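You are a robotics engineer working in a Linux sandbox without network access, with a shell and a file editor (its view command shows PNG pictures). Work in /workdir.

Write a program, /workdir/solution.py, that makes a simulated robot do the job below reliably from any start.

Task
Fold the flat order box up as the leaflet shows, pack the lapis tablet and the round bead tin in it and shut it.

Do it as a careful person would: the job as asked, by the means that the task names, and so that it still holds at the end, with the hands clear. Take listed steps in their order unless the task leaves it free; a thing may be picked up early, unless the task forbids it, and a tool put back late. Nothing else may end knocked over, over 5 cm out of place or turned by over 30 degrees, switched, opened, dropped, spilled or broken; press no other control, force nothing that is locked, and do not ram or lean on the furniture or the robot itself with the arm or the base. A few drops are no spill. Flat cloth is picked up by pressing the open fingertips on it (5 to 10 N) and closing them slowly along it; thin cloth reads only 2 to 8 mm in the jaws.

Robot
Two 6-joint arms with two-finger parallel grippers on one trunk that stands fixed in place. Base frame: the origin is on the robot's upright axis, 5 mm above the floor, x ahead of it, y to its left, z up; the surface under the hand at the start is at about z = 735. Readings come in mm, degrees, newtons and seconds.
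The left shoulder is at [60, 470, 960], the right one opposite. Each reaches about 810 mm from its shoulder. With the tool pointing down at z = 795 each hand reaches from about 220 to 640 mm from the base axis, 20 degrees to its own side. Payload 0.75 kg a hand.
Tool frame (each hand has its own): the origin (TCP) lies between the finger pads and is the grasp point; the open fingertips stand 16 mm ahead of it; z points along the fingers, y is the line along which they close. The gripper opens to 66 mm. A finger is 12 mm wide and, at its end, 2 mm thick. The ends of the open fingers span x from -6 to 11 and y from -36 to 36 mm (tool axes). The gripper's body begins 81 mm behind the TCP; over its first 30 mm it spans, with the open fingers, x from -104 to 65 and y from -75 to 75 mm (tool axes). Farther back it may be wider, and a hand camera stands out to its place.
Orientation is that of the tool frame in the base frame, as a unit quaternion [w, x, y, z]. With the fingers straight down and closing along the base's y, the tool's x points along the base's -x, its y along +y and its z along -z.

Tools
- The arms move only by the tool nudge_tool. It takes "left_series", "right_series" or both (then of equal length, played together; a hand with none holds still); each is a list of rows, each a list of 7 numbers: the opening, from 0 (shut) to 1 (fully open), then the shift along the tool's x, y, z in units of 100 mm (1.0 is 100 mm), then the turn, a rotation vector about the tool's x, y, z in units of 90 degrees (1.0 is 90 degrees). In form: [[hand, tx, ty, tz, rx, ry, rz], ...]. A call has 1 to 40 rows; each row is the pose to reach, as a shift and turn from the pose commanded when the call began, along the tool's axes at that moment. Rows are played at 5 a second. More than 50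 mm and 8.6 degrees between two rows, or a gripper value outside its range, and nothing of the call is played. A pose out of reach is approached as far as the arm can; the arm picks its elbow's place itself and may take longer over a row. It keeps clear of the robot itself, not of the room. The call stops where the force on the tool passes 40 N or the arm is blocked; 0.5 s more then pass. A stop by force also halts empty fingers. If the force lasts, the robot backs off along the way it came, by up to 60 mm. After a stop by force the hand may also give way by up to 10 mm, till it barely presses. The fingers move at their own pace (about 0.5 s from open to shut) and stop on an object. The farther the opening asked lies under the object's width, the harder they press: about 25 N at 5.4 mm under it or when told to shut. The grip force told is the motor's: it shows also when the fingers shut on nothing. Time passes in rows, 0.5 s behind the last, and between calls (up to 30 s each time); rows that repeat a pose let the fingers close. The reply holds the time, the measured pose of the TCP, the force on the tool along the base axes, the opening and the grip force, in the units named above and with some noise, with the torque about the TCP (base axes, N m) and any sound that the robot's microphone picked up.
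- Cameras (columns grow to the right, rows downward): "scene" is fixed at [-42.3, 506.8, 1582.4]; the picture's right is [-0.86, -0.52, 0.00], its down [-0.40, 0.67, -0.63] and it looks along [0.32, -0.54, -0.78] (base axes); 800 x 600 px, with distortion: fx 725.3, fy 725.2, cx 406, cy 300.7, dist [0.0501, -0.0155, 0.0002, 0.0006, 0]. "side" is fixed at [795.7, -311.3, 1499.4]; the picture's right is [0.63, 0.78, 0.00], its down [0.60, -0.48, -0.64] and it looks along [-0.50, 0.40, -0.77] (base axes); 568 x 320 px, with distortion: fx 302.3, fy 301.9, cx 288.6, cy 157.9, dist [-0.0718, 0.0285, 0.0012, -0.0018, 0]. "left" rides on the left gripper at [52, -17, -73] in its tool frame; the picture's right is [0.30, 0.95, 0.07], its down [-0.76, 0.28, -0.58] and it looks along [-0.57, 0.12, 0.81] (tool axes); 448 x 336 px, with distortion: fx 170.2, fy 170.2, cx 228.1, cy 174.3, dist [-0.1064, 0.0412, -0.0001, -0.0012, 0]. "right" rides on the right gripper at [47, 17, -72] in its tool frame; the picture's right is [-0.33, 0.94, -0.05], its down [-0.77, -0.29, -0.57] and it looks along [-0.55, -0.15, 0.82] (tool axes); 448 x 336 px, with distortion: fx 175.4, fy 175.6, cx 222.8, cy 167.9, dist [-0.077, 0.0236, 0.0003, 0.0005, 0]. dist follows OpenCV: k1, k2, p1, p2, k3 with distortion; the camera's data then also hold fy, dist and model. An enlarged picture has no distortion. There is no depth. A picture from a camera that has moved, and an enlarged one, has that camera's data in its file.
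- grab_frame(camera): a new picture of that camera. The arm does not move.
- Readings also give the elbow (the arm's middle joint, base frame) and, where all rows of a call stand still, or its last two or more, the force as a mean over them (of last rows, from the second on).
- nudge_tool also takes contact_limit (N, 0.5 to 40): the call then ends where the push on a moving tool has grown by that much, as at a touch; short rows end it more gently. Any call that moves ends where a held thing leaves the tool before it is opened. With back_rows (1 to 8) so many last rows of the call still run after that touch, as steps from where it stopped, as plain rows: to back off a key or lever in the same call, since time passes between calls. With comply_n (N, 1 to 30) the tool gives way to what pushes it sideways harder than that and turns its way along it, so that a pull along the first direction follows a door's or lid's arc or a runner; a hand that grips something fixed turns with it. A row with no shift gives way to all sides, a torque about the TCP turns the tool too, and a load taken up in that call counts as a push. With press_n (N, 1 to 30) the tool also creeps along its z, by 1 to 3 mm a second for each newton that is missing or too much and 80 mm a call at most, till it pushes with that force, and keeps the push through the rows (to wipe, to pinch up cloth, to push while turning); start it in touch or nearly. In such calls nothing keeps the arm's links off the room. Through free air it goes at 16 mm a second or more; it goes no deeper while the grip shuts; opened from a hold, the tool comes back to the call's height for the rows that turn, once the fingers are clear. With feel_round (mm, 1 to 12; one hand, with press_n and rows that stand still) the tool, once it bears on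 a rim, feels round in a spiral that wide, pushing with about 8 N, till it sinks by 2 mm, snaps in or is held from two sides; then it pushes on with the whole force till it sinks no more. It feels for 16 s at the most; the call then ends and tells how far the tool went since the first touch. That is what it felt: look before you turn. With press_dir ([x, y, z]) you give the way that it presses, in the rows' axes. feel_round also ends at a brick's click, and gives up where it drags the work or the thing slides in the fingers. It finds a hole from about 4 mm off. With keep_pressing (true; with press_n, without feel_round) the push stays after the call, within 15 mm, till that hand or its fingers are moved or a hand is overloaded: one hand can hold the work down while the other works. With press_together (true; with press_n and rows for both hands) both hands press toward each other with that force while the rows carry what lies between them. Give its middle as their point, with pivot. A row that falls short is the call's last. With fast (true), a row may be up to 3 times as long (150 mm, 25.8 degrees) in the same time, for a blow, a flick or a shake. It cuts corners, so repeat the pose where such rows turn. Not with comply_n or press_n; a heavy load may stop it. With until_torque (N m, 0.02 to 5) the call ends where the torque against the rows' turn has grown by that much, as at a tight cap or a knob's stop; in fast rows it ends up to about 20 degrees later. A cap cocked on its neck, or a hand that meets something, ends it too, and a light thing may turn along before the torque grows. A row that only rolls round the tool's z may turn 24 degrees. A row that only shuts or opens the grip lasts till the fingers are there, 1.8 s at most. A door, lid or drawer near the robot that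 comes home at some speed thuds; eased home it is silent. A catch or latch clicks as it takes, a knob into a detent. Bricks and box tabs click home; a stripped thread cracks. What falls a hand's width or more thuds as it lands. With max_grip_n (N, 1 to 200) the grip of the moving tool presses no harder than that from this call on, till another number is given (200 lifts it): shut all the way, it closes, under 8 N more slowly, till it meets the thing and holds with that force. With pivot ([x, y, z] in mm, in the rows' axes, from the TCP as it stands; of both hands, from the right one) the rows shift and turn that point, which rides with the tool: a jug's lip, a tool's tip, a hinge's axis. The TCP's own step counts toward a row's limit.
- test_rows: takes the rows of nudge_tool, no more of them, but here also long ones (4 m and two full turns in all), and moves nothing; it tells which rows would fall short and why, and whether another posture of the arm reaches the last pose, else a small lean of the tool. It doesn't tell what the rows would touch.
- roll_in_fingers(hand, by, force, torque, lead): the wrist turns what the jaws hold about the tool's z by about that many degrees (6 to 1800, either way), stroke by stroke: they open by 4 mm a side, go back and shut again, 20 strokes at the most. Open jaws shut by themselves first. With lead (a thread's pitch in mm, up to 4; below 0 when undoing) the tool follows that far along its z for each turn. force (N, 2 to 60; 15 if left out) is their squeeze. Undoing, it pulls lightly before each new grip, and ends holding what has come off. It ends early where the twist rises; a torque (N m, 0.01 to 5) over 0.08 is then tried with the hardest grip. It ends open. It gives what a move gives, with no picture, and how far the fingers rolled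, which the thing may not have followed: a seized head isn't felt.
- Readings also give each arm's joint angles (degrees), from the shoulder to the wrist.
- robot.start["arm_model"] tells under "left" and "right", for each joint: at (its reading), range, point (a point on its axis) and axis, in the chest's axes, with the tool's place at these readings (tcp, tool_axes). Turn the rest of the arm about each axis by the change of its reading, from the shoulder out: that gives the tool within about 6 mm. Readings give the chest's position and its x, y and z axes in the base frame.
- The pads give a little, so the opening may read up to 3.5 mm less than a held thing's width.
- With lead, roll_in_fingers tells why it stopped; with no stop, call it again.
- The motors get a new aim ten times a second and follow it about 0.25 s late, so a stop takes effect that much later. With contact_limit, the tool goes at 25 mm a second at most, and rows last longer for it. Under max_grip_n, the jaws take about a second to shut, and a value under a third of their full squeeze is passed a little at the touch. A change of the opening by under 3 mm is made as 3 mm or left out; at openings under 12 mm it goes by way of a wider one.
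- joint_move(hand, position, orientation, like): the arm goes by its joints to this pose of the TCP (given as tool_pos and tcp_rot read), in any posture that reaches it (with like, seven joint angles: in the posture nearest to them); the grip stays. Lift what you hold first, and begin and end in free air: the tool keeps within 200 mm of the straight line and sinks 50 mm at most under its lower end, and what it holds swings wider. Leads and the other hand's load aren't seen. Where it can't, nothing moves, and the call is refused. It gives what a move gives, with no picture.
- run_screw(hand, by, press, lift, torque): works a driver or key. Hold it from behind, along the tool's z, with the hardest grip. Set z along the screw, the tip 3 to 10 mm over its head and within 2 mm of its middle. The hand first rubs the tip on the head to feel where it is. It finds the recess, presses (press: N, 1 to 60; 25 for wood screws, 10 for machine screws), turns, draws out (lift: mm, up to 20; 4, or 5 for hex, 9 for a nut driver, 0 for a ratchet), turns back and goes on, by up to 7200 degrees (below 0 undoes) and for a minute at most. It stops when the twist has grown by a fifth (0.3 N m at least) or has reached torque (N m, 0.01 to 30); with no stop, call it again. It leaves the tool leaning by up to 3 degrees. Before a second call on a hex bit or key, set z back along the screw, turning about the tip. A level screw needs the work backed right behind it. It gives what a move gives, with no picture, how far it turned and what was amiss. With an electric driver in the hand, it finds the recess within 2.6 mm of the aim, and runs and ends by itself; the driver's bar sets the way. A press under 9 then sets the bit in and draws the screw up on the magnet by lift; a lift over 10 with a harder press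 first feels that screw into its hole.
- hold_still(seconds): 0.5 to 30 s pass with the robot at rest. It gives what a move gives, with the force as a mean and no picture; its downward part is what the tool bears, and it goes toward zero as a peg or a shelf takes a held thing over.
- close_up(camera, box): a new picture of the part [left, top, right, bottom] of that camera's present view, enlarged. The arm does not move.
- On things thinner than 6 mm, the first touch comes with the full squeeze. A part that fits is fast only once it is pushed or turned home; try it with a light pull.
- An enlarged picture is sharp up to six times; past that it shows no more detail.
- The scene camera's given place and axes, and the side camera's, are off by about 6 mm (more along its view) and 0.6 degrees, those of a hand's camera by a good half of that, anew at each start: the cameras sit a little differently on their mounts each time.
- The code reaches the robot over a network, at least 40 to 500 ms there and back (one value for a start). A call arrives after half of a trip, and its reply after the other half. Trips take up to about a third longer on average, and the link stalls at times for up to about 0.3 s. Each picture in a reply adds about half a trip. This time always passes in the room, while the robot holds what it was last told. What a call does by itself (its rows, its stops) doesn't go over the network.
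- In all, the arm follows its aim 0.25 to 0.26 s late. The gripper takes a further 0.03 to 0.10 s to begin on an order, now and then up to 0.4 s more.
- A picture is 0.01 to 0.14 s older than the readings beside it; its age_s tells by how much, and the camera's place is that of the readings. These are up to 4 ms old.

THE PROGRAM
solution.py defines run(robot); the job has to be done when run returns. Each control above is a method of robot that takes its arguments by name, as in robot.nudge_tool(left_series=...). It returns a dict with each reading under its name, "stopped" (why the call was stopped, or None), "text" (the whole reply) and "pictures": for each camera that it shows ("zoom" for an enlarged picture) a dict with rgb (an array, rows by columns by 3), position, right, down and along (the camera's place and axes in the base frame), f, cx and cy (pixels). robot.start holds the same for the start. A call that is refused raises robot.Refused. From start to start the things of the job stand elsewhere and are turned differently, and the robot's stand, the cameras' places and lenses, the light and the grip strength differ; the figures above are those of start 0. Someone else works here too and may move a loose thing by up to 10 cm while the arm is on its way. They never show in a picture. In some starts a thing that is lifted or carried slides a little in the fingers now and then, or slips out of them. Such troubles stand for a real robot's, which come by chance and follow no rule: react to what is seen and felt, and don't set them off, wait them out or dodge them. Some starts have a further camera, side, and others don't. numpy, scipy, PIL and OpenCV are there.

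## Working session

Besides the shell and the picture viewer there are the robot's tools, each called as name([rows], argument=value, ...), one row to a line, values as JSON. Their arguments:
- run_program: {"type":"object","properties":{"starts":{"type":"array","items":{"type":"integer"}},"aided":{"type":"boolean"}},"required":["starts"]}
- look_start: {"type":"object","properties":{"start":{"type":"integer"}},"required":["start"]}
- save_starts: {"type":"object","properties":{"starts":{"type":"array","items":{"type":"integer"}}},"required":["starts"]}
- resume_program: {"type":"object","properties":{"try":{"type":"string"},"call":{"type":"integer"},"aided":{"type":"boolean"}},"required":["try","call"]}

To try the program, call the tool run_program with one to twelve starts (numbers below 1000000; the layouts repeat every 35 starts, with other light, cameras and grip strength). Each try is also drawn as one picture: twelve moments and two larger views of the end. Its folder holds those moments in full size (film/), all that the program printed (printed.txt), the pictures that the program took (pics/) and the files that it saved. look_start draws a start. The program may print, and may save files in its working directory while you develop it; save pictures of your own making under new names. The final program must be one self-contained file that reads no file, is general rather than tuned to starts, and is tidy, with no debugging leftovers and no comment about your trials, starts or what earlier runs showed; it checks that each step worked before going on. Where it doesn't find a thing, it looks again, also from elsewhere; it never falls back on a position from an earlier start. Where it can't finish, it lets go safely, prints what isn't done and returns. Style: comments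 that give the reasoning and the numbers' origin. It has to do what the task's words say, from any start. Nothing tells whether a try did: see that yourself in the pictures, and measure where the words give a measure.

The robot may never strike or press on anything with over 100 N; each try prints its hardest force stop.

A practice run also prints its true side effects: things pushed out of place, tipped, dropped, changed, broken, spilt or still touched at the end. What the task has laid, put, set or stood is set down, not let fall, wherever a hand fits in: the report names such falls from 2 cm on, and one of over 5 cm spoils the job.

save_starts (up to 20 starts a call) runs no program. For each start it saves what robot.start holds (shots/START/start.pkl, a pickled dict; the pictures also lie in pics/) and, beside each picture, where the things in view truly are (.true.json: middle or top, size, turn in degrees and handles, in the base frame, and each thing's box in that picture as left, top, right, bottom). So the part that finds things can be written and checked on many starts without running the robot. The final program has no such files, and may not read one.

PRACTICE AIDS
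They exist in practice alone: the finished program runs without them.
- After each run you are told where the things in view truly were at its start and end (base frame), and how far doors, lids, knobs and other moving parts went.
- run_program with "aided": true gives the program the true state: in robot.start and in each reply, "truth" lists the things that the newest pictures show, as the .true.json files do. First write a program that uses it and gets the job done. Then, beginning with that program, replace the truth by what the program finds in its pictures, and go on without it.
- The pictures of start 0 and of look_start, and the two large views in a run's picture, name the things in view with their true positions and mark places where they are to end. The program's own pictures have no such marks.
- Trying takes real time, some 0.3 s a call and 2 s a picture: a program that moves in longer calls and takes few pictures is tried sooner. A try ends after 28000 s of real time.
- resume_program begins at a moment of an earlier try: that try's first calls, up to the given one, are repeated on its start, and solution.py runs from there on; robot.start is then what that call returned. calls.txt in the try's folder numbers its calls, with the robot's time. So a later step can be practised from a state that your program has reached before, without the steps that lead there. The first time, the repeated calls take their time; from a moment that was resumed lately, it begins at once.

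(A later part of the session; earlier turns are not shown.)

```bash
cd /workdir && cat src/50_bench.py
```

```text
# ---------------------------------------------------------------- the bench

# Work is told in the box's frame. A way to do a hand's part of it is a dict of named strokes, each
# a list of steps; the hand comes down from above to the one named hover. A scene gives the ways that
# each of the hands working at one time has to choose from.
Choice = namedtuple("Choice", "margin ways bodies")
CARRY_HEIGHT = WALL + 18


def at(point, axes, grip, finger=0, push=(0, 0, 0)):
    """A step for the middle between the fingertips, or for the finger on that side of it."""
    return Step(pose(point, axes) @ pose([0, -finger * grip / 2, 0]), grip, np.array(push, float))


def above(step, by):
    return Step(raised(step.pose, by), step.grip)


def placed(frame, step):
    return Step(frame @ step.pose, step.grip, frame[:3, :3] @ step.push)


def pins(arm, spots, brace=0):
    """Ways to pin the card to the table with the shut fingers, side by side: one fingertip alone
    would pierce it. The soft joints pass on 0.6 of a push, so this gives about 20 N."""
    return [dict(hover=[at([x, y, 32], axes, 0)], press=[at([x, y, 4], axes, 0), at([x, y, 4], axes, 0, 0, (brace, 0, -33))])
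            for x, y in spots for roll, turn, lean in product((0, 180), (0, 15, -15, 30), (36, 45, 26))
            for axes in [slanted(arm, lean, 0, turn * arm.side) @ rz(roll)]]


def side_pinch(arm, box, k, y, lean):
    a = box.angles[SIDES[k] + " side"]
    return at([k * (SIDE_X + 24 * cos(a)), y, CARD / 2 + 24 * sin(a)], slanted(arm, lean), 30)


class Bench:
    """The robot at its table, with what it knows of the things on it."""

    def __init__(self, robot):
        self.room = Room()
        self.arms = Mover(robot, self.room)
        self.left, self.right = self.arms.both
        self.eyes = Eyes(robot, self.room, self.arms.both)
        self.calibration = Calibration([self.eyes.cameras[arm.name] for arm in self.arms.both])
        self.box = Box(pose([400, 0, self.room.table]))
        self.items = {}

    def know(self, box):
        self.box, self.arms.card = box, box.card()

    # ------------------------------------------------------------ moving about the box

    def choose(self, box, scene, least=-6):
        """The ways with the most room for this scene, the first among equals; None if none has
        more than `least`. A raised lid or inner wall is no obstacle: it is what the hands work on."""
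        card, rated = box.folded({"back wall": 0, "lid": 0, "wall top": 90, "inner wall": 90}).card(), []
        for arm, ways in scene.items():
            rated.append([])
            for way in ways:
                margin, bodies = AMPLE, []
                for step in sum(way.values(), [above(step, 80 - step.pose[2, 3]) for step in way.get("hover", [])]):
                    spare, body = self.room.margin(arm, placed(box.frame, step), card)
                    margin = min(margin, spare)
                    bodies.append(body)
                    if margin <= least:
                        break
                else:
                    rated[-1].append((margin, way, np.vstack(bodies)))
            if not rated[-1]:
                return None
        best = None
        for pair in product(*[sorted(options, key=lambda option: -option[0]) for options in rated]):
            margins, ways, bodies = zip(*pair)
            if min(margins) > least:
                margin = min(*margins, hands_margin(*bodies) if len(pair) > 1 else AMPLE)
                if margin > least:
                    least, best = margin, Choice(margin, ways, bodies)
        return best

    def ways(self, scene):
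        choice = self.choose(self.box, scene)
        if not choice:
            raise Trouble("the hands have no room")
        return choice.ways

    def headroom(self):
        return max(self.arms.card[:, 2].max(initial=0) - self.room.table, 20) + 22

    def together(self, strokes, speed=60, rest=0):
        paths = {arm: [placed(self.box.frame, step) for step in stroke] for arm, stroke in strokes.items()}
        if not self.arms.move(paths, speed, False, rest):
            raise Trouble("a hand was stopped")

    def go(self, arm, stroke, speed=60, rest=0):
        self.together({arm: stroke}, speed, rest)

    def grip(self, arm, opening):
        """Open or shut the jaws. A push is taken off first, or the hand would jump."""
        self.arms.move({arm: [arm.goal] * (4 * arm.push.any()) + [Step(arm.goal, opening)]}, free=False, rest=3)

    def approach(self, arm, step):
        """Bring a hand above a step, see that the box is still where it was, and come down."""
        self.arms.cross(arm, placed(self.box.frame, step), self.headroom())
        aimed = self.box.frame @ step.pose
        self.look(arm)
        if norm(between(aimed, self.box.frame @ step.pose)[:3]) > 15:
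            raise Trouble("the box has moved")
        if not self.arms.move({arm: placed(self.box.frame, step)}, 140):
            raise Trouble(f"the {arm.name} hand met something")
        self.arms.settle(arm)

    def pin(self, arm, way):
        self.approach(arm, *way["hover"])
        self.go(arm, way["press"], 45)

    def park(self, *arms):
        for arm in arms:
            self.arms.cross(arm, at([320, arm.side * 340, self.room.table + 160], slanted(arm, 15), OPEN), self.headroom())
            if not arm.in_step:
                self.arms.swing(arm, raised(arm.goal, 10))

    # ------------------------------------------------------------ looking

    def look(self, *arms, shapes=()):
        """Follow the box in new pictures, with a choice of shapes if that is in doubt. If it is
        not where it was, search the 15 cm by which a hand or someone else may have moved it, but
        not the leaflet, which has boxes printed on it."""
        views = self.eyes.close_ups(padded(np.vstack([self.box.folded(shape).edges() for shape in [{}, *shapes]]), 30), arms)
        box = recognise(views, self.box, shapes)
        if misfit(views, box) > .02:
            views, turns = [self.eyes.whole(name) for name in self.eyes.cameras], heading(box.frame[:, 0]) + np.arange(-50, 51, 5)
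            allowed = (norm(TABLE.xy - self.box.frame[:2, 3], axis=-1) < 150) & (self.room.to_leaflet > 50)
            found = sorted((find_box(view, self.box, turns, allowed) for view in views), key=lambda found: -found[0])
            boxes = [recognise(views, guess, shapes) for _, guess in found[:3]] + [box]
            box = boxes[likeness(views, boxes, TABLE).argmax()]
            if misfit(views, box) > .06:
                raise Trouble("the box is not to be seen")
        self.know(box)

    def measure(self, shapes, *arms):
        """See, enlarged, which of these shapes the box has; gives its angles."""
        views = self.eyes.close_ups(padded(self.box.moving(shapes), 20), arms)
        self.know(fit_shape(views, self.box, shapes))
        return [self.box.angles[name] for name in shapes[0]]

    def overlook(self):
        """Bring the left hand's camera steeply over the box, higher than its lid can stand."""
        self.arms.cross(self.left, at(self.box.frame[:3, 3] + [-60, 120, 225], slanted(self.left, -5), OPEN), self.headroom())

    def expect(self, angles):
        self.know(self.box.folded(angles))

    def lookouts(self, arm):
        """Steps from which a hand's camera has the table in view, in postures that differ much."""
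        return [at([x, arm.side * y, self.room.table + z], slanted(arm, lean, tilt, arm.side * turn), OPEN)
                for x, y, z, lean, tilt, turn in ((380, 330, 242, 10, 0, 0), (330, 200, 262, 0, 15, 60), (330, 350, 162, 30, -15, 20))]

    def survey(self):
        """Find the blank, the arms' errors, the table and the leaflet."""
        for arm in self.arms.both:
            self.arms.lift(arm, 200)
            self.arms.swing(arm, raised(arm.goal, 10))
        for _ in range(3):
            views = []
            for arm in sorted(self.arms.both, key=lambda arm: arm.side * arm.tip[1, 3]):
                for step in self.lookouts(arm):
                    self.arms.cross(arm, step, 100)
                    views.append(self.eyes.whole(arm.name))
                any(map(self.calibration.sight_fingers, views[-3:]))
            fixed = [self.eyes.whole(name) for name in self.eyes.fixed]
            self.calibration.lies.append(self.find_blank(views + fixed).frame)
            for camera in self.calibration.cameras:
                camera.balance(views, Box(self.calibration.lies[-1]))
            for view in views:
                self.calibration.sight_blank(view)
            self.chart(views + fixed)
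            if self.calibrate():
                return self.chart(views + fixed)
        raise Trouble("the flat box is not to be found")

    def find_blank(self, views):
        """Of the likeliest places in all views, the one where most of its outline fits."""
        def fitting(found):
            _, blank, view = found
            count, _ = fit_camera(view, lambda reach: box_outline(view, blank, reach))
            view.pose = view.camera.true_pose(view)
            return count

        found = [(*find_box(view, self.box, range(first, first + 180, 5)), view) for view in views for first in (-90, 90)]
        return max(sorted(found, key=lambda found: -found[0])[:6], key=fitting)[1]

    def adopt_calibration(self):
        self.know(Box(self.calibration.lies[-1]))
        self.room.table = self.box.frame[2, 3]
        for view in self.eyes.close_ups(padded(self.box.edges(), 40), ()):
            view.camera.balance([view], self.box)
            count, _ = fit_camera(view, lambda reach: box_outline(view, self.box, reach), (40, 20, 8, 4, 2), (8, 1))
            if count > 70:
                view.camera.mount = view.pose @ inv(view.told) @ view.camera.told

    def chart(self, views):
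        self.adopt_calibration()
        for view in views:
            view.pose = view.camera.true_pose(view)
        self.room.chart(views, self.box)
        for name in ITEMS:
            self.spot(name, views)

    def calibrate(self):
        """Sight the blank from near by, in postures like those of the work."""
        x, y, z = self.box.frame[:3, 3]
        for arm in self.arms.both:
            near = np.array([np.clip(x, 340, 420), arm.side * max(arm.side * y, -40), z])
            for ahead, out, up, lean, tilt in ((-80, 110, 60, 10, 0), (-60, 100, 100, 25, 30), (0, 30, 80, 40, 0),
                                               (90, 110, 60, 25, 0), (60, 100, 90, 20, -35)):
                step = max((at(near + [ahead + shift, arm.side * out, up], slanted(arm, lean, tilt), OPEN)
                            for shift in (0, -40, 40, -80)), key=lambda step: self.arms.margin(arm, [step]))
                if self.arms.margin(arm, [step]) > 10:
                    self.arms.cross(arm, step, 50)
                    self.calibration.sight_blank(self.eyes.whole(arm.name))
            self.park(arm)
        return self.calibration.agrees()

    def from_items(self, points, but=None):
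        """How far these points are from any item but this one."""
        return np.min([np.full(points.shape[:-1], 999)] + [
            beyond(item.size, (points[..., :2] - item.frame[:2, 3]) @ item.frame[:2, :2])
            for item in self.items.values() if item and item.name != but], 0)

    def spot(self, name, views, area=Grid((150, -450), (750, 550), 2.5), needed=.85):
        """Look for an item on the table, away from the other one."""
        to_edge, to_leaflet = (lookup(chart, TABLE.index(area.xy)) for chart in (self.room.to_edge, self.room.to_leaflet))
        allowed = (to_edge > -5) & (to_leaflet > 10) & (self.from_items(area.xy, name) > 15)
        self.items[name] = find_item(views, name, area, self.box, to_edge < 12, np.where(allowed, needed, 2))
        return self.items[name]

    def spot_near(self, name, place, arm=None):
        """Look closely. Just where the item is expected, half the evidence will do."""
        area = Grid(place - 80, place + 80, 1.5)
        return self.spot(name, self.eyes.close_ups(padded(place, 90), [arm or self.left]), area,
                         np.where(norm(area.xy - place[:2], axis=-1) < 12, .45, .9))

    def seek(self, name):
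        """Look for an item all over the table, from one place after the other."""
        views = []
        for step in self.lookouts(self.left):
            self.arms.cross(self.left, step, self.headroom())
            views += [self.eyes.whole(camera) for camera in self.eyes.cameras]
            if self.spot(name, views):
                return self.items[name]
        raise Trouble(f"the {name} is not to be found")

    # ------------------------------------------------------------ carrying

    def grasp(self, item, places):
        """The left hand's best way to take an item across its width and set it down at one of these
        places: the room to spare, the item's frame, the hand's pose in that frame, and the place."""
        def spare(frame):
            tips = apply(frame, [OPEN / 2 * Y, -OPEN / 2 * Y])
            return min(self.arms.margin(self.left, [Step(raised(frame @ hand, up), OPEN) for up in (0, 70)]),
                       self.from_items(tips, item.name).min(), cdist(tips[:, :2], walls).min(initial=99) - 6)

        ways, walls = [], self.arms.card[self.arms.card[:, 2] > self.room.table + 8, :2]
        for lean in (0, 12, -12, 25, -25):      # more would catch on the box's walls
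            hand = pose(Z * (3 + 5 * sin(abs(lean))), ry(lean) @ aim(-Z, Y))
            frame, place = max(alike(item), key=spare), max(places, key=spare)
            ways.append((min(spare(frame), spare(place)), frame, hand, place))
        return max(ways, key=lambda way: way[0])

    def carry(self, name, places, boxed=False):
        """Take an item to one of these places, and see that it lies there. Places that are `boxed`
        are told in the box's frame, and go with it if it is moved meanwhile."""
        def ground():
            return self.box.frame if boxed else pose()

        for _ in range(8):
            item = self.items[name] or self.seek(name)
            spare, planned, hand, place = self.grasp(item, [ground() @ place for place in places])
            place = inv(ground()) @ place
            if spare < 2:
                self.draw_near(item, (ground() @ place)[:3, 3])
                continue
            self.arms.cross(self.left, Step(planned @ hand, OPEN), CARRY_HEIGHT)
            item = self.spot_near(name, planned[:3, 3])
            if not item:
                continue
            frame = min(alike(item), key=lambda frame: norm(between(planned, frame)))
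            if norm(between(planned, frame)) > 12:
                continue
            self.items[name] = None
            if self.deliver(frame @ hand, lambda: ground() @ place @ hand, item.size[1]):
                item = self.spot_near(name, (ground() @ place)[:3, 3])
                if item and norm((item.frame - ground() @ place)[:2, 3]) < 15:
                    return
        raise Trouble(f"the {name} keeps getting away")

    def deliver(self, origin, target, width):
        """Grip at one pose and let go at the one that `target` gives; says whether the hand kept
        hold on the way. If there is no way, or something lies in its place, the item is put back."""
        def holds():
            return arm.width > width - 9

        def lower(T):
            arms.move({arm: [raised(T, arm.goal[2, 3] - T[2, 3]), raised(T, 20)]}, 140)
            arms.move({arm: Step(T, push=-3 * Z)}, 35, False, 1)
            return arm.tip[2, 3] < T[2, 3] + 12     # the items are 16 mm high or more

        arm, arms = self.left, self.arms
        arms.move({arm: Step(raised(origin, 24), OPEN)}, 140)
        arms.settle(arm)
        arms.move({arm: origin}, 40, False)
        self.grip(arm, width - 14)
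        arms.lift(arm, 15)
        try:
            if holds():
                arms.cross(arm, Step(target(), arm.grip), CARRY_HEIGHT)
                self.look(arm)
                arms.cross(arm, Step(target(), arm.grip), CARRY_HEIGHT)
            if holds() and not lower(target()):
                raise Trouble("its place is taken")
        except Trouble:
            arms.lift(arm, CARRY_HEIGHT)
            lower(origin)
        held = holds()
        if held:
            self.grip(arm, min(OPEN, arm.width + 14))
        arms.lift(arm, 80)
        return held

    def drag(self, arm, step, shift):
        """Press on something at this step and take it along: the pads hold better than the mat."""
        self.arms.move({arm: [step] * 6 + [placed(pose(shift), step)]}, 40, False, press_n=5,
                       press_dir=(-step.pose[2, :3]).tolist())
        arm.in_step = False
        self.park(arm)

    def draw_near(self, item, target):
        """Drag an item that the hand cannot take: to its target if that is near, else toward the left
        shoulder, as straight as the box, the other item and the table's edge allow."""
        def merit(way):
            arm, step, shift = way
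            end = place + shift
            around = min(cdist([end[:2]], self.box.edges()[:, :2]).min(), self.from_items(end, item.name), self.room.footing(end))
            return min(around / 4, self.arms.margin(arm, [step, above(step, 40), placed(pose(shift), step)]))

        self.park(*self.arms.both)
        place, ways = item.frame[:3, 3], []
        shifts = [90 * rz(heading(self.left.shoulder - place) + turn) @ X for turn in (0, -25, 25, -50, 50)]
        if norm(target - place) < 50:
            shifts = [(target - place) * [1, 1, 0]]
        # The arm reaches farthest with the hand leaning far, on the item's near half.
        reaches = (15, 0, 18), (25, 0, 18), (35, 0, 18), (45, 0, 18), (45, 12, 0), (52, 12, 0)
        for shift, (lean, nearer, grip), arm in product(shifts, reaches, self.arms.both):
            back = unit((arm.shoulder - place) * [1, 1, 0])
            axes = about(np.cross(Z, back), lean) @ aim(-Z, np.cross(Z, back))
            ways += [(arm, at(place + (item.size[2] + 3) * Z + nearer * back, axes @ rz(roll), grip), shift)
                     for roll in ((0, 180) if grip else range(0, 360, 45))]
        arm, step, shift = max(ways, key=merit)
        self.arms.cross(arm, step, self.headroom())
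        item = self.spot_near(item.name, place, arm)
        if item and norm(item.frame[:3, 3] - place) < 8:
            self.drag(arm, step, shift)
            self.spot_near(item.name, place + shift * .7)
        else:
            self.park(arm)

    def slide(self, frame):
        """Wipe the flat blank part of the way to a new place, under two fingertips."""
        wanted = (frame - self.box.frame)[:3, 3]
        wanted *= min(1, 115 / norm(wanted))
        shift = 1.1 * wanted + 9 * unit(wanted)     # the pads slip by a tenth, and the soft arm trails
        # Pressed on the line through its middle, it does not turn. A hand that pushes away from
        # its shoulder wedges itself against the table, so pulling counts for more.
        spots = [np.clip([0, -50, 4] + ahead * unit(shift) @ self.box.frame[:3, :3], (-25, -200, 4), (25, 150, 4))
                 for ahead in (0, 50, 110, 200)]
        ways = [(arm, placed(self.box.frame, at(spot, slanted(arm, lean), 60)))
                for spot in spots for lean in (15, 30) for arm in self.arms.both]
        arm, step = max(ways, key=lambda way: self.arms.margin(way[0], [way[1], placed(pose(shift), way[1])])
                        - 10 * max(0, unit(shift) @ unit(self.box.frame[:3, 3] - way[0].shoulder)))
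        self.approach(arm, above(placed(inv(self.box.frame), step), 5))
        self.know(self.box.put(pose(wanted) @ self.box.frame))
        self.drag(arm, step, shift)
        self.look(arm)

    def shift(self, frame):
        """Carry the box by a raised side, to a new place or as far that way as a hand reaches."""
        pinches = [(arm, side_pinch(arm, self.box, k, y, lean)) for y in (0, -30, 30) for lean in (15, 30, 5)
                   for k in SIDES if self.box.angles[SIDES[k] + " side"] > 55 for arm in self.arms.both]
        for part in (1, .7, .4):
            goal = self.box.frame @ small(between(self.box.frame, frame) * part)
            ends = [(T, self.box.put(T).card()) for T in (self.box.frame, goal)]
            margins = [min(self.room.margin(arm, placed(T, above(pinch, up)), card)[0] for T, card in ends for up in (0, 50))
                       for arm, pinch in pinches]
            if max(margins) > 4:
                break
        arm, pinch = pinches[np.argmax(margins)]
        self.approach(arm, pinch)
        self.grip(arm, 0)
        self.know(self.box.put(goal))
        self.go(arm, [pinch._replace(grip=0)], 80)
        self.grip(arm, pinch.grip)
        self.park(arm)
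        self.look(arm)
```

```bash
cd /workdir && cat src/dev2.py src/dev.py mk.sh fin.sh f.sh; cat ed.py; tail -30 runs/089_start338/out.txt | cut -c1-260
```

```text
import sys,traceback,io,zlib,base64,time
LONG={n.replace('right','near').replace('left','far').replace('lid wing','wing').replace('lid flap','flap'):k for n,k in SHORT.items()}
TRUE={'tablet':'lapis tablet','tin':'round bead tin'}
G=globals(); CFG=dict(fix=1,film=(),until=None,state=None,tries=3,extra=None)
class Pk(pickle.Pickler):
    def persistent_id(s,o):
        if isinstance(o,Spy): return 'robot'
        if isinstance(o,Room) and s.light: return 'none'
        if getattr(o,'__name__','')=='g': return 'none'
        if isinstance(o,type) and G.get(o.__name__) is o: return o.__name__
        if isinstance(o,np.ndarray) and o.ndim==3 and o.shape[0]>20 and o.shape[2]==3: return 'none'
def dumps(o): f=io.BytesIO(); p=Pk(f); p.light=isinstance(o[0],str); p.dump(o); return zlib.compress(f.getvalue())
def loads(b,robot=None):
    u=pickle.Unpickler(io.BytesIO(zlib.decompress(b))); u.persistent_load=lambda k:robot if k=='robot' else G.get(k); return u.load()
def I(v): return np.round(v).astype(int)
class Dev:
    def __init__(s,robot):
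        s.r=r=Spy(robot); s.rec=[]; s.C=np.eye(4); s.aided='truth' in robot.start or CFG['state']; s.old={}; s.errs=[]
        dv=Eyes.develop
        def develop(e,name,p): v=dv(e,name,p); v.n=r.n; v.k=sum(len(e['pics']) for e in r.log[1:]); s.views.append(v); return v
        Eyes.develop=develop; s.views=[]
        if CFG['state']:
            b,places,s.C,r.T,r.n,r.cams=loads(base64.b64decode(CFG['state']),r); b.__dict__={k:v for k,v in b.__dict__.items() if v is not None}; b.eyes.room=b.room; j=Job(b); places=places[:-2]+places[-1:] if CFG.get('drop') else places; j.todo=j.todo[-len(places):]; j.places=dict(zip(j.todo,places)); CFG.get('replan') and j.plan()
        else: j=Job(Bench(r)); r.cams=cams_of(r.start)
        s.j=j; s.b=b=j.bench
        def wrap_(o,name,after,before=None):
            f=getattr(o,name)
            def g(*a,**k):
                k0=len(s.views); prior=b.box
                if before: before(*a)
                try: res=f(*a,**k)
                except Trouble as e:
                    if name!='look' or not(s.aided and CFG['fix']): s.rec.append(dumps((name,(),s.views[k0:],prior,None,dict(r.T),r.seen,s.C))) if name=='look' else 0; raise
                    print('LOOK FAILED'); res=None
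                if name in('look','measure','spot_near'): s.rec.append(dumps((name,[x for x in a if not isinstance(x,Arm)]+list(k.values()),s.views[k0:],prior,s.truth() if s.aided else None,dict(r.T),r.seen,s.C)))
                out=after(res,*a)
                if name!='survey': del s.views[k0:]
                return res if out is None else out
            setattr(o,name,g)
        def look(res,*a):
            if not s.aided: return
            t=s.truth(); e=between(t.frame,b.box.frame)[[0,1,5]]; s.errs.append(max(norm(e[:2]),abs(e[2])*2))
            if s.errs[-1]>5:
                print(r.n,'look err',e)
                if CFG['fix'] and s.errs[-1]>7: b.know(b.box.put(t.frame))
            bad={n:v for n,v in t.angles.items() if n!='floor' and LONG[n] in r.seen and abs(v-b.box.angles[n])>22}
            if bad:
                s.note+=' !'+','.join(f'{LONG[n]}{b.box.angles[n]:.0f}/{v:.0f}' for n,v in bad.items())
                if CFG['fix']>1: b.expect(bad)
        def measure(res,folds,*a):
            if not s.aided: s.note+=' m'+','.join(f'{v:.0f}' for v in res); return
            folds=folds[0]; t=[s.truth().angles[n] for n in folds]; s.note+=' m'+','.join(f'{v:.0f}/{w:.0f}' for v,w in zip(res,t))
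            if len(t)==1 and abs(res[0]-t[0])>8 and CFG['fix']: b.expect(dict(zip(folds,t))); return t
        def spot(res,name,*a):
            if s.aided and TRUE[name] in r.T: t=r.T[TRUE[name]]; s.note+=f" {name[:3]}{I(res.frame[:2,3]-apply(s.C,t['centre'])[:2])}"+(f"{wrap(2*(heading(res.frame[:,0])-t['yaw']))/2:.0f}" if name=='tablet' else '') if res else f' no {name}'
        def adopt(res):
            if s.aided: T=r.frame(b.room.table); s.C=b.box.frame@inv(T); s.note+=f" cal{I(between(T,b.box.frame)[[0,1,5]])}z{b.room.table-r.T['B']['foot_top_z'][0]:.0f}"
        def cal(res): C=b.calibration; s.note+=f" {res}"+''.join(str(min(9,int(abs(C.misses(x)).max())))+('f' if x.lie is None else '') for x in C.sightings)
        def chart(res,views): s.rec.append(dumps(('chart',(),views,b.box,None,dict(r.T),r.seen,s.C)))
        def moved(res,frame): s.note+=f' to{I(b.box.frame[:2,3])}{heading(b.box.frame[:,0]):.0f}'
        def stroke(res,strokes,*a):
            if r.n>CFG.get('stop',1e9): raise KeyboardInterrupt
            if j.todo[0].name in CFG['film'] and len(strokes)>=CFG.get('hands',1) and r.n>CFG.get('begin',0): r.seen=set(); r.zoom(apply(b.box.frame,CFG.get('focus',(0,0,30))),CFG.get('size',380),CFG.get('cam','scene')); r.grab_frame(camera='side' if 'side' in r.cams else 'left'); t=s.truth(); print(' ',r.n,s.changes(),I(between(b.box.frame,t.frame)[[0,1,5]]),*[f"|{a.name[0]}{(inv(t.frame)@a.tip@pose([0,CFG.get('finger',0)*a.width/2,0]))[:3,3].round(CFG.get('dec',0))} e{I(b.box.frame[:3,:3].T@(a.tip-a.goal)[:3,3])} w{a.width:.0f} F{I(a.force)}" for a in strokes])
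        def fresh(*a): r.seen=set()
        s.note=''
        wrap_(b,'look',look,fresh); wrap_(b,'measure',measure); wrap_(b,'spot',spot); wrap_(b,'spot_near',lambda *a:None); wrap_(b,'adopt_calibration',adopt,fresh); wrap_(b,'calibrate',cal); wrap_(b,'chart',chart)
        wrap_(b,'slide',moved); wrap_(b,'shift',moved); wrap_(b,'together',stroke); wrap_(b,'draw_near',lambda *a:setattr(s,'note',s.note+' rake'))
        if CFG.get('split'):
            tg=b.together
            def g(st,speed=60,rest=0):
                n=max(map(len,st.values())); k=CFG['split'] if len(st)>=CFG.get('hands',1) and r.n>=CFG.get('begin',0) else 99
                for i in range(0,n,k): tg({a:x[i:i+k] for a,x in st.items()},speed,rest*(i+k>=n))
            b.together=g
        wrap_(b,'survey',lambda res:s.line('survey'))
        def save(w):
            if s.note: s.line('-')
            if w.name==CFG['until']: raise KeyboardInterrupt
            b.arms.call('hold_still',seconds=.5)
            open(f"st_{w.name.replace(' ','_')}_{r.n}.b64",'wb').write(base64.b64encode(dumps((b,[j.places[x] for x in j.todo],s.C,r.T,r.n,r.cams))))
        wrap_(j,'finish',lambda *a:None,save)
        for w in j.todo: wrap_(w,'check',lambda res,*a,w=w:s.line(LONG.get(w.name,w.name)+('' if res else ' FAILED')))
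    def truth(s): return Box(s.C@s.r.frame(s.b.room.table),{'floor':0,**{n:s.r.T[k]['now'] for n,k in LONG.items()}})
    def changes(s):
        if not s.aided: return ''
        a={k:s.r.T[k]['now'] for k in LONG.values()}; o=' '.join(f'{k}{v:.0f}' for k,v in a.items() if abs(v-s.old.get(k,0))>CFG.get('eps',2.5)); s.old.update({k:v for k,v in a.items() if abs(v-s.old.get(k,0))>CFG.get('eps',2.5)}); return o
    def line(s,t): print(s.r.n,t+':',s.changes(),s.note,f'e{max(s.errs):.0f}' if s.errs and max(s.errs)>2.5 else ''); s.note=''; s.errs=[]
def run(robot):
    d=Dev(robot); j=d.j
    try:
        if CFG['extra']: CFG['extra'](d,j,d.b)
        elif CFG['state']:
            while j.todo: j.finish(j.todo[0]); j.todo.pop(0)
        else: j.do()
    except KeyboardInterrupt: pass
    except Trouble as e: d.line('TROUBLE '+str(e))
    except Exception: d.line('EXC'); print(*[l for l in traceback.format_exc().split('\n') if '^^' not in l and 'res=f' not in l and 'in g' not in l][-7:],sep='\n')
    finally: print('end',round(d.r.t),'s cpu',round(time.process_time())); d.r.save(); pickle.dump((d.rec,sum(len(e['pics']) for e in d.r.log[1:])),open('rec.pkl','wb'))
import pickle
np.set_printoptions(precision=1,suppress=True,linewidth=220)
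SHORT={'right side':'Rs','left side':'Ls','right front ear':'Rf','left front ear':'Lf','right back ear':'Rb','left back ear':'Lb','front wall':'F','wall top':'T','inner wall':'I','back wall':'Bk','lid':'Lid','right lid wing':'Rw','left lid wing':'Lw','lid flap':'Fl'}
class Spy:
    """dev wrapper: logs all calls"""
    def __init__(s,robot):
        s.r=robot; s.start={**robot.start,'pictures':{c:p for c,p in robot.start['pictures'].items() if c!='side' or not CFG.get('noside')}}; s.Refused=robot.Refused; s.log=[]; s.n=0; s.T={n:{'now':0} for n in SHORT.values()}; s.seen=set(); s.eat('start',{},robot.start)
    def eat(s,name,k,r):
        d={a:b for a,b in r.items() if a!='pictures'}; d['pics']={c:{a:b for a,b in p.items() if a!='rgb'} for c,p in r.get('pictures',{}).items()}
        d['call']=name; d['n']=s.n; s.log.append(d); s.t=r.get('time_s',getattr(s,'t',0))
        if r.get('truth'):
            for t in r['truth']:
                n=t['name'].replace('flat order box','').strip() or 'B'; n=SHORT.get(n,n); s.T[n]=t; s.seen.add(n)
        odd=[l for l in r.get('text','').split('\n') if l and not l.startswith(('stops so','time_s','left_','right_','chest','left joints','right joints'))]
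        if odd and name not in('grab_frame','close_up'): print('  #',s.n,'|'.join(odd)[:130])
    def __getattr__(s,name):
        def f(**k):
            r=getattr(s.r,name)(**k); s.n+=1; s.eat(name,k,r); return r
        return f
    def save(s): pickle.dump(s.log,open('log.pkl','wb'))
    def state(s):
        if 'B' not in s.T: return ''
        b=s.T['B']; return f"B{[int(v) for v in b['centre']]} {wrap(b['yaw']-180):.0f} t{b.get('tilt',0):.0f} "+' '.join(f"{n}{s.T[n]['now']:.0f}" for n in SHORT.values() if n in s.seen and abs(s.T[n]['now'])>.6)
    def zoom(s,p,size=400,cam='scene'):
        c=s.cams[cam]; q=np.asarray(p)-c['position']; z=q@c['along']; u=c['f']*q@c['right']/z+c['cx']; v=c['f']*q@c['down']/z+c['cy']; w=size/2*c['f']/z; H,W=c['shape']
        return s.close_up(camera=cam,box=[int(max(0,u-w)),int(max(0,v-w*.75)),int(min(W,u+w)),int(min(H,v+w*.75))])
    def frame(s,z):
        P=[];Q=[]
        for n,k,p in(('B','centre',(0,0)),('Rs','pivot',(-81.5,0)),('Ls','pivot',(81.5,0)),('F','pivot',(0,76.5)),('Bk','pivot',(0,-76.7)),('T','pivot',(0,124.6)),('Lid','pivot',(0,-124.7)),('Fl','pivot',(0,-267.9))):
            if n not in s.seen: continue
            if n=='T': p=(0,76.5+48.1*cos(s.T['F']['now']))
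            if n=='Lid': p=(0,-76.7-48*cos(s.T['Bk']['now']))
            if n=='Fl': p=(0,-76.7-48*cos(s.T['Bk']['now'])-143.2*cos(s.T['Bk']['now']+s.T['Lid']['now']))
            P.append(complex(*p)); Q.append(complex(*s.T[n][k][:2]))
        P=np.array(P);Q=np.array(Q); w=((Q-Q.mean())*np.conj(P-P.mean())).sum(); w/=abs(w); c=Q.mean()-w*P.mean()
        return pose([c.real,c.imag,z],rz(np.degrees(np.angle(w))))
def cams_of(start): return {n:{**{k:v for k,v in c.items() if k!='rgb'},'shape':c['rgb'].shape[:2]} for n,c in start['pictures'].items()}

import builtins
_out=open('out.txt','w')
def print(*a,sep=' '): builtins.print(__import__('re').sub(' +',' ',sep.join(map(str,a))).replace('[ ','[').replace('. ',' ').replace('.]',']'),file=_out,flush=True)
# mk.sh [cfg-python] [state-file]
cat src/[1-9]*.py src/dev.py src/dev2.py > solution.py
echo "CFG.update($1)" >> solution.py
if [ -n "$2" ]; then echo "CFG['state']='$(cat $2)'" >> solution.py; ls $2; fi
if [ -n "$3" ]; then cat $3 >> solution.py; fi
python3 - <<'P'
import glob,re
s=open('src/00_header.py').read()+'\n\n\n'.join(open(f).read().strip('\n') for f in sorted(glob.glob('src/[1-9]*.py')))+'\n'
open('solution.py','w').write(s)
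P
for d in runs/$1_*; do echo "== $d"; grep -E "FAILED|^[a-z]|#|err|!|no t|False|Lid:" $d/out.txt | grep -v -E "heard: click|left the tool" | cut -c1-150; done
import glob
def sub(f,a,b,n=1):
    p,=glob.glob(f'/workdir/src/{f}*.py'); s=open(p).read()
    assert s.count(a)==n or (n==0 and a in s),(f,s.count(a),a[:60])
    open(p,'w').write(s.replace(a,b))
def cut(f,a,b,new):
    p,=glob.glob(f'/workdir/src/{f}*.py'); s=open(p).read(); i=s.index(a); j=s.index(b,i) if b else len(s); open(p,'w').write(s[:i]+new+s[j:])
40 survey: cal[4 2 0]z1 tab[-2 1]1 tin[-1 1] True0f0f10121221201002 cal[4 2 0]z0 tab[0 1]1 tin[-1 1] 
86 -: tin[-1 -1] tin[-1 1] tab[-2 1]1 tab[-3 4]1 
118 Ls: Ls85 Lf-8 Lb-8 m87/85 
170 Rs: Rs83 to[417 11]0 m82/83 
206 Rb: Rb93 m96/93 
238 Lb: Lb93 m94/93 
271 Rf: Rf87 m87/87 
300 Lf: Lf86 m87/86 
 # 333 stopped in row 6 (left hand): the held thing left the tool; the commanded pose is now the measured one
 # 353 heard: click, click
366 F: Rs90 Ls90 Rf90 Lf90 F89 T93 I86 m50/37 
398 Bk FAILED: Bk10 Lid-3 m2/30,35/0 
back wall: not in place yet
406 Bk FAILED: 
436 Bk: m2/30,35/0 
486 Lw: Lid0 Lw56 to[409 114]-0 m58/56 e3
519 Rw: Bk12 Rw52 m54/52 e4
555 Fl: Fl85 m90/85 e4
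 # 589 stopped in row 1 (left hand): the held thing left the tool; the commanded pose is now the measured one
663 packing: Bk15 to[375 84]16 tab[-3 3]1 tab[1 5]2 tab[-4 3]2 tab[-1 0]0 tin[-2 1] tin[1 1] tab[-1 0]0 tin[1 1] 
751 Lid FAILED: Bk91 Lid83 Rw88 Lw88 Fl54 !Rw40/87 m40/87,88/87 m88/88,88/88 !Fl88/54 
lid: not in place yet
758 Lid: !Fl88/54 e5
end 1062 s cpu 69
```

```bash
cd /workdir && sed -n 1,30p src/60_work.py && sed -n 273,319p src/60_work.py && grep -n "def recognise" -A22 src/35_vision.py && grep -n "def fit_shape" -A22 src/35_vision.py && cat lid.py
```

```text
# ---------------------------------------------------------------- the leaflet's steps


class Work:
    """One step of the job. `home` is where the box best stands for it (x, y, turn), by the arms'
    reach; `result` the creases it changes, which may fall `short` by so many degrees; `footing`
    the points that need the table under them."""

    result, short, footing = {}, 8, []

    def __init__(self, bench):
        self.bench, self.left, self.right = bench, bench.left, bench.right
        self.arm = self.right

    def scenes(self, box):
        """What the hands need room for, with the box like this."""
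        raise NotImplementedError

    def do(self):
        """Carry the step out, from whatever shape the box was last seen in."""
        raise NotImplementedError

    def check(self, *arms):
        """Look, also with these arms' cameras, whether the step is done."""
        self.bench.look(*arms, shapes=any_of({self.name: range(0, 111, 10)}))
        angle, = self.bench.measure(any_of({self.name: np.arange(-3, 120, 1.5)}), *arms)
        return angle > self.result[self.name] - self.short


class Fold(Work):
class Back(Work):
    """Crease the back wall by raising it, then lay it down again: the wings and the flap can only
    be folded with the lid on the table."""

    name, home, footing = "back wall", (405, 112, 0), [(0, -300)]
    result, creased = {"back wall": 9, "lid": 0}, 0

    def scenes(self, box):
        def arc(*place):
            return behind(0, *place)

        way = dict(hover=[arc(.5, 243)], under=[arc(0, 218)], lift=rising(0, 230),
                   change=[arc(70, 200), arc(50, 208), arc(32, 220), arc(30, 290, 40), arc(45, 280, 30, 0),
                           arc(60, 262, 25, 0), arc(70, 245, 20, 0), arc(70, 200, 15, 0)],
                   lay=[arc(a, 170, 15, 0) for a in (60, 45, 30, 15, 1)], back=[arc(25, 170, 15, 0)])
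        # Leaning less, the left hand would be in the lid's way.
        return [{self.right: [way]}, {self.left: [dict(hover=[side_pinch(self.left, box, k, -15, 37)]) for k in SIDES]}]

    def do(self):
        bench, arm = self.bench, self.right
        (way,), (hold,) = map(bench.ways, self.scenes(bench.box))
        if bench.box.angles[self.name] < 20:
            slip_under(bench, arm, way, *hold["hover"], 38)
            bench.expect({self.name: 32})
            bench.go(arm, way["lift"], 100)
            bench.go(arm, way["change"], 150)
        else:
            hold_down(bench, self.left, *hold["hover"])
            bench.approach(arm, way["change"][-1])
        # If it looks as though the lid's crease has bent instead, a second stroke makes sure.
        wall, lid = bench.measure(any_of({self.name: range(2, 70, 6), "lid": (0, 35)}), arm)
        self.creased += 1 if wall > 19 else .5 * (lid > 0)
        bench.go(arm, way["lay"], 80, 2)
        bench.go(arm, way["back"], 100)
        bench.grip(self.left, 30)
        bench.expect(self.result)

    def check(self, *arms):
        self.bench.look(*arms, shapes=any_of({self.name: range(2, 70, 7)}))
        return self.creased >= 1 and self.bench.box.angles[self.name] < 20


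def on_lid(a, x, depth, along):
    """A point told from the lid's crease, with the lid `a` degrees past upright."""
    return [x, BACK_Y + along * sin(a) + depth * cos(a), WALL + CARD / 2 + along * cos(a) - depth * sin(a)]


303:def recognise(views, box, shapes):
304-    """The box near where it is expected. Where the arms hide most of it, it is taken to be there."""
305-    for _ in range(1 + bool(shapes)):
306-        shaped = fit_shape(views, box, shapes) if shapes else box
307-        fitted, doubt = fit_box(views, shaped)
308-        if doubt > 3:
309-            return shaped
310-        box = box.put(fitted.frame)
311-    return fitted
312-
313-
314-# The two things to pack: length, width, height and corner radius. Sizes differ by up to 8 %.
315-ITEMS = {"tablet": np.array([76.5, 48.5, 17, 8]), "tin": np.array([53, 53, 18, 26.5])}
316-Item = namedtuple("Item", "name frame size")        # frame: middle of its underside, x along its length
317-
318-
319-def alike(item):
320-    """The frames from which an item looks the same."""
321-    return [item.frame @ pose(axes=rz(turn)) for turn in range(0, 360, 30 if item.name == "tin" else 180)]
322-
323-
324-def beyond(size, points):
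325-    """How far points, told in its frame, lie outside an item's outline."""
288:def fit_shape(views, box, shapes):
289-    """The box in the best of these shapes. A panel should hide card and no mat, and have flutes
290-    at its edge; where neither tells, the angle nearest to the expected one wins."""
291-    boxes, corners = [box.folded(shape) for shape in shapes], box.moving(shapes)
292-    border = 20 + np.ptp(corners[:, 2])
293-    # Scaled so that a strip of 1 mm along an edge, flutes of 0.01 and 10 degrees weigh the same.
294-    width = max(np.ptp(PANELS[name].outline @ PANELS[name].out[1::-1]) for name in shapes[0])
295-    scores = likeness(views, boxes, Grid(corners.min(0) - border, corners.max(0) + border, 1.5)) / (2 * width)
296-    for (i, variant), name in product(enumerate(boxes), shapes[0]):
297-        scores[i] -= abs(variant.angles[name] - box.angles[name]) / 10
298-        if name.endswith(("side", "ear", "wing")):
299-            scores[i] += sum(100 * max(0, fluting(view, variant.places()[name], name) - .04) for view in views)
300-    return boxes[scores.argmax()]
301-
302-
303-def recognise(views, box, shapes):
304-    """The box near where it is expected. Where the arms hide most of it, it is taken to be there."""
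305-    for _ in range(1 + bool(shapes)):
306-        shaped = fit_shape(views, box, shapes) if shapes else box
307-        fitted, doubt = fit_box(views, shaped)
308-        if doubt > 3:
309-            return shaped
310-        box = box.put(fitted.frame)
# lid.py run lo hi : true lid/flap/back angles, box place and the tips in the box frame
from rec import *
d=glob.glob('runs/'+sys.argv[1]+'*')[-1]; b,places,C,*_=loads(base64.b64decode(open(sorted(glob.glob(d+'/st_*.b64'))[0]).read()))
S={v:k for k,v in SHORT.items()}; A={}; B=None
for e in pickle.load(open(d+'/log.pkl','rb')):
    for t in e.get('truth') or []:
        if t['name']=='flat order box': B=C@pose([*t['centre'][:2],b.room.table],rz(t['yaw']-180))
        n=t['name'].replace('flat order box ','')
        if n in SHORT: A[SHORT[n]]=t['now']
    if int(sys.argv[2])<=e['n']<=int(sys.argv[3]) and 'left_tool_pos' in e:
        for a in b.arms.both: a.update(e)
        print(e['n'],*[f'{k}{A[k]:.0f}' for k in (sys.argv[4].split(',') if len(sys.argv)>4 else ('Bk','Lid','Fl'))],*[f"{a.name[0]}{I((inv(B)@a.tip)[:3,3]).tolist()}F{I(a.force@B[:3,:3]).tolist()}".replace(' ','') for a in b.arms.both],*I([*B[:2,3],heading(B[:,0])]))
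```

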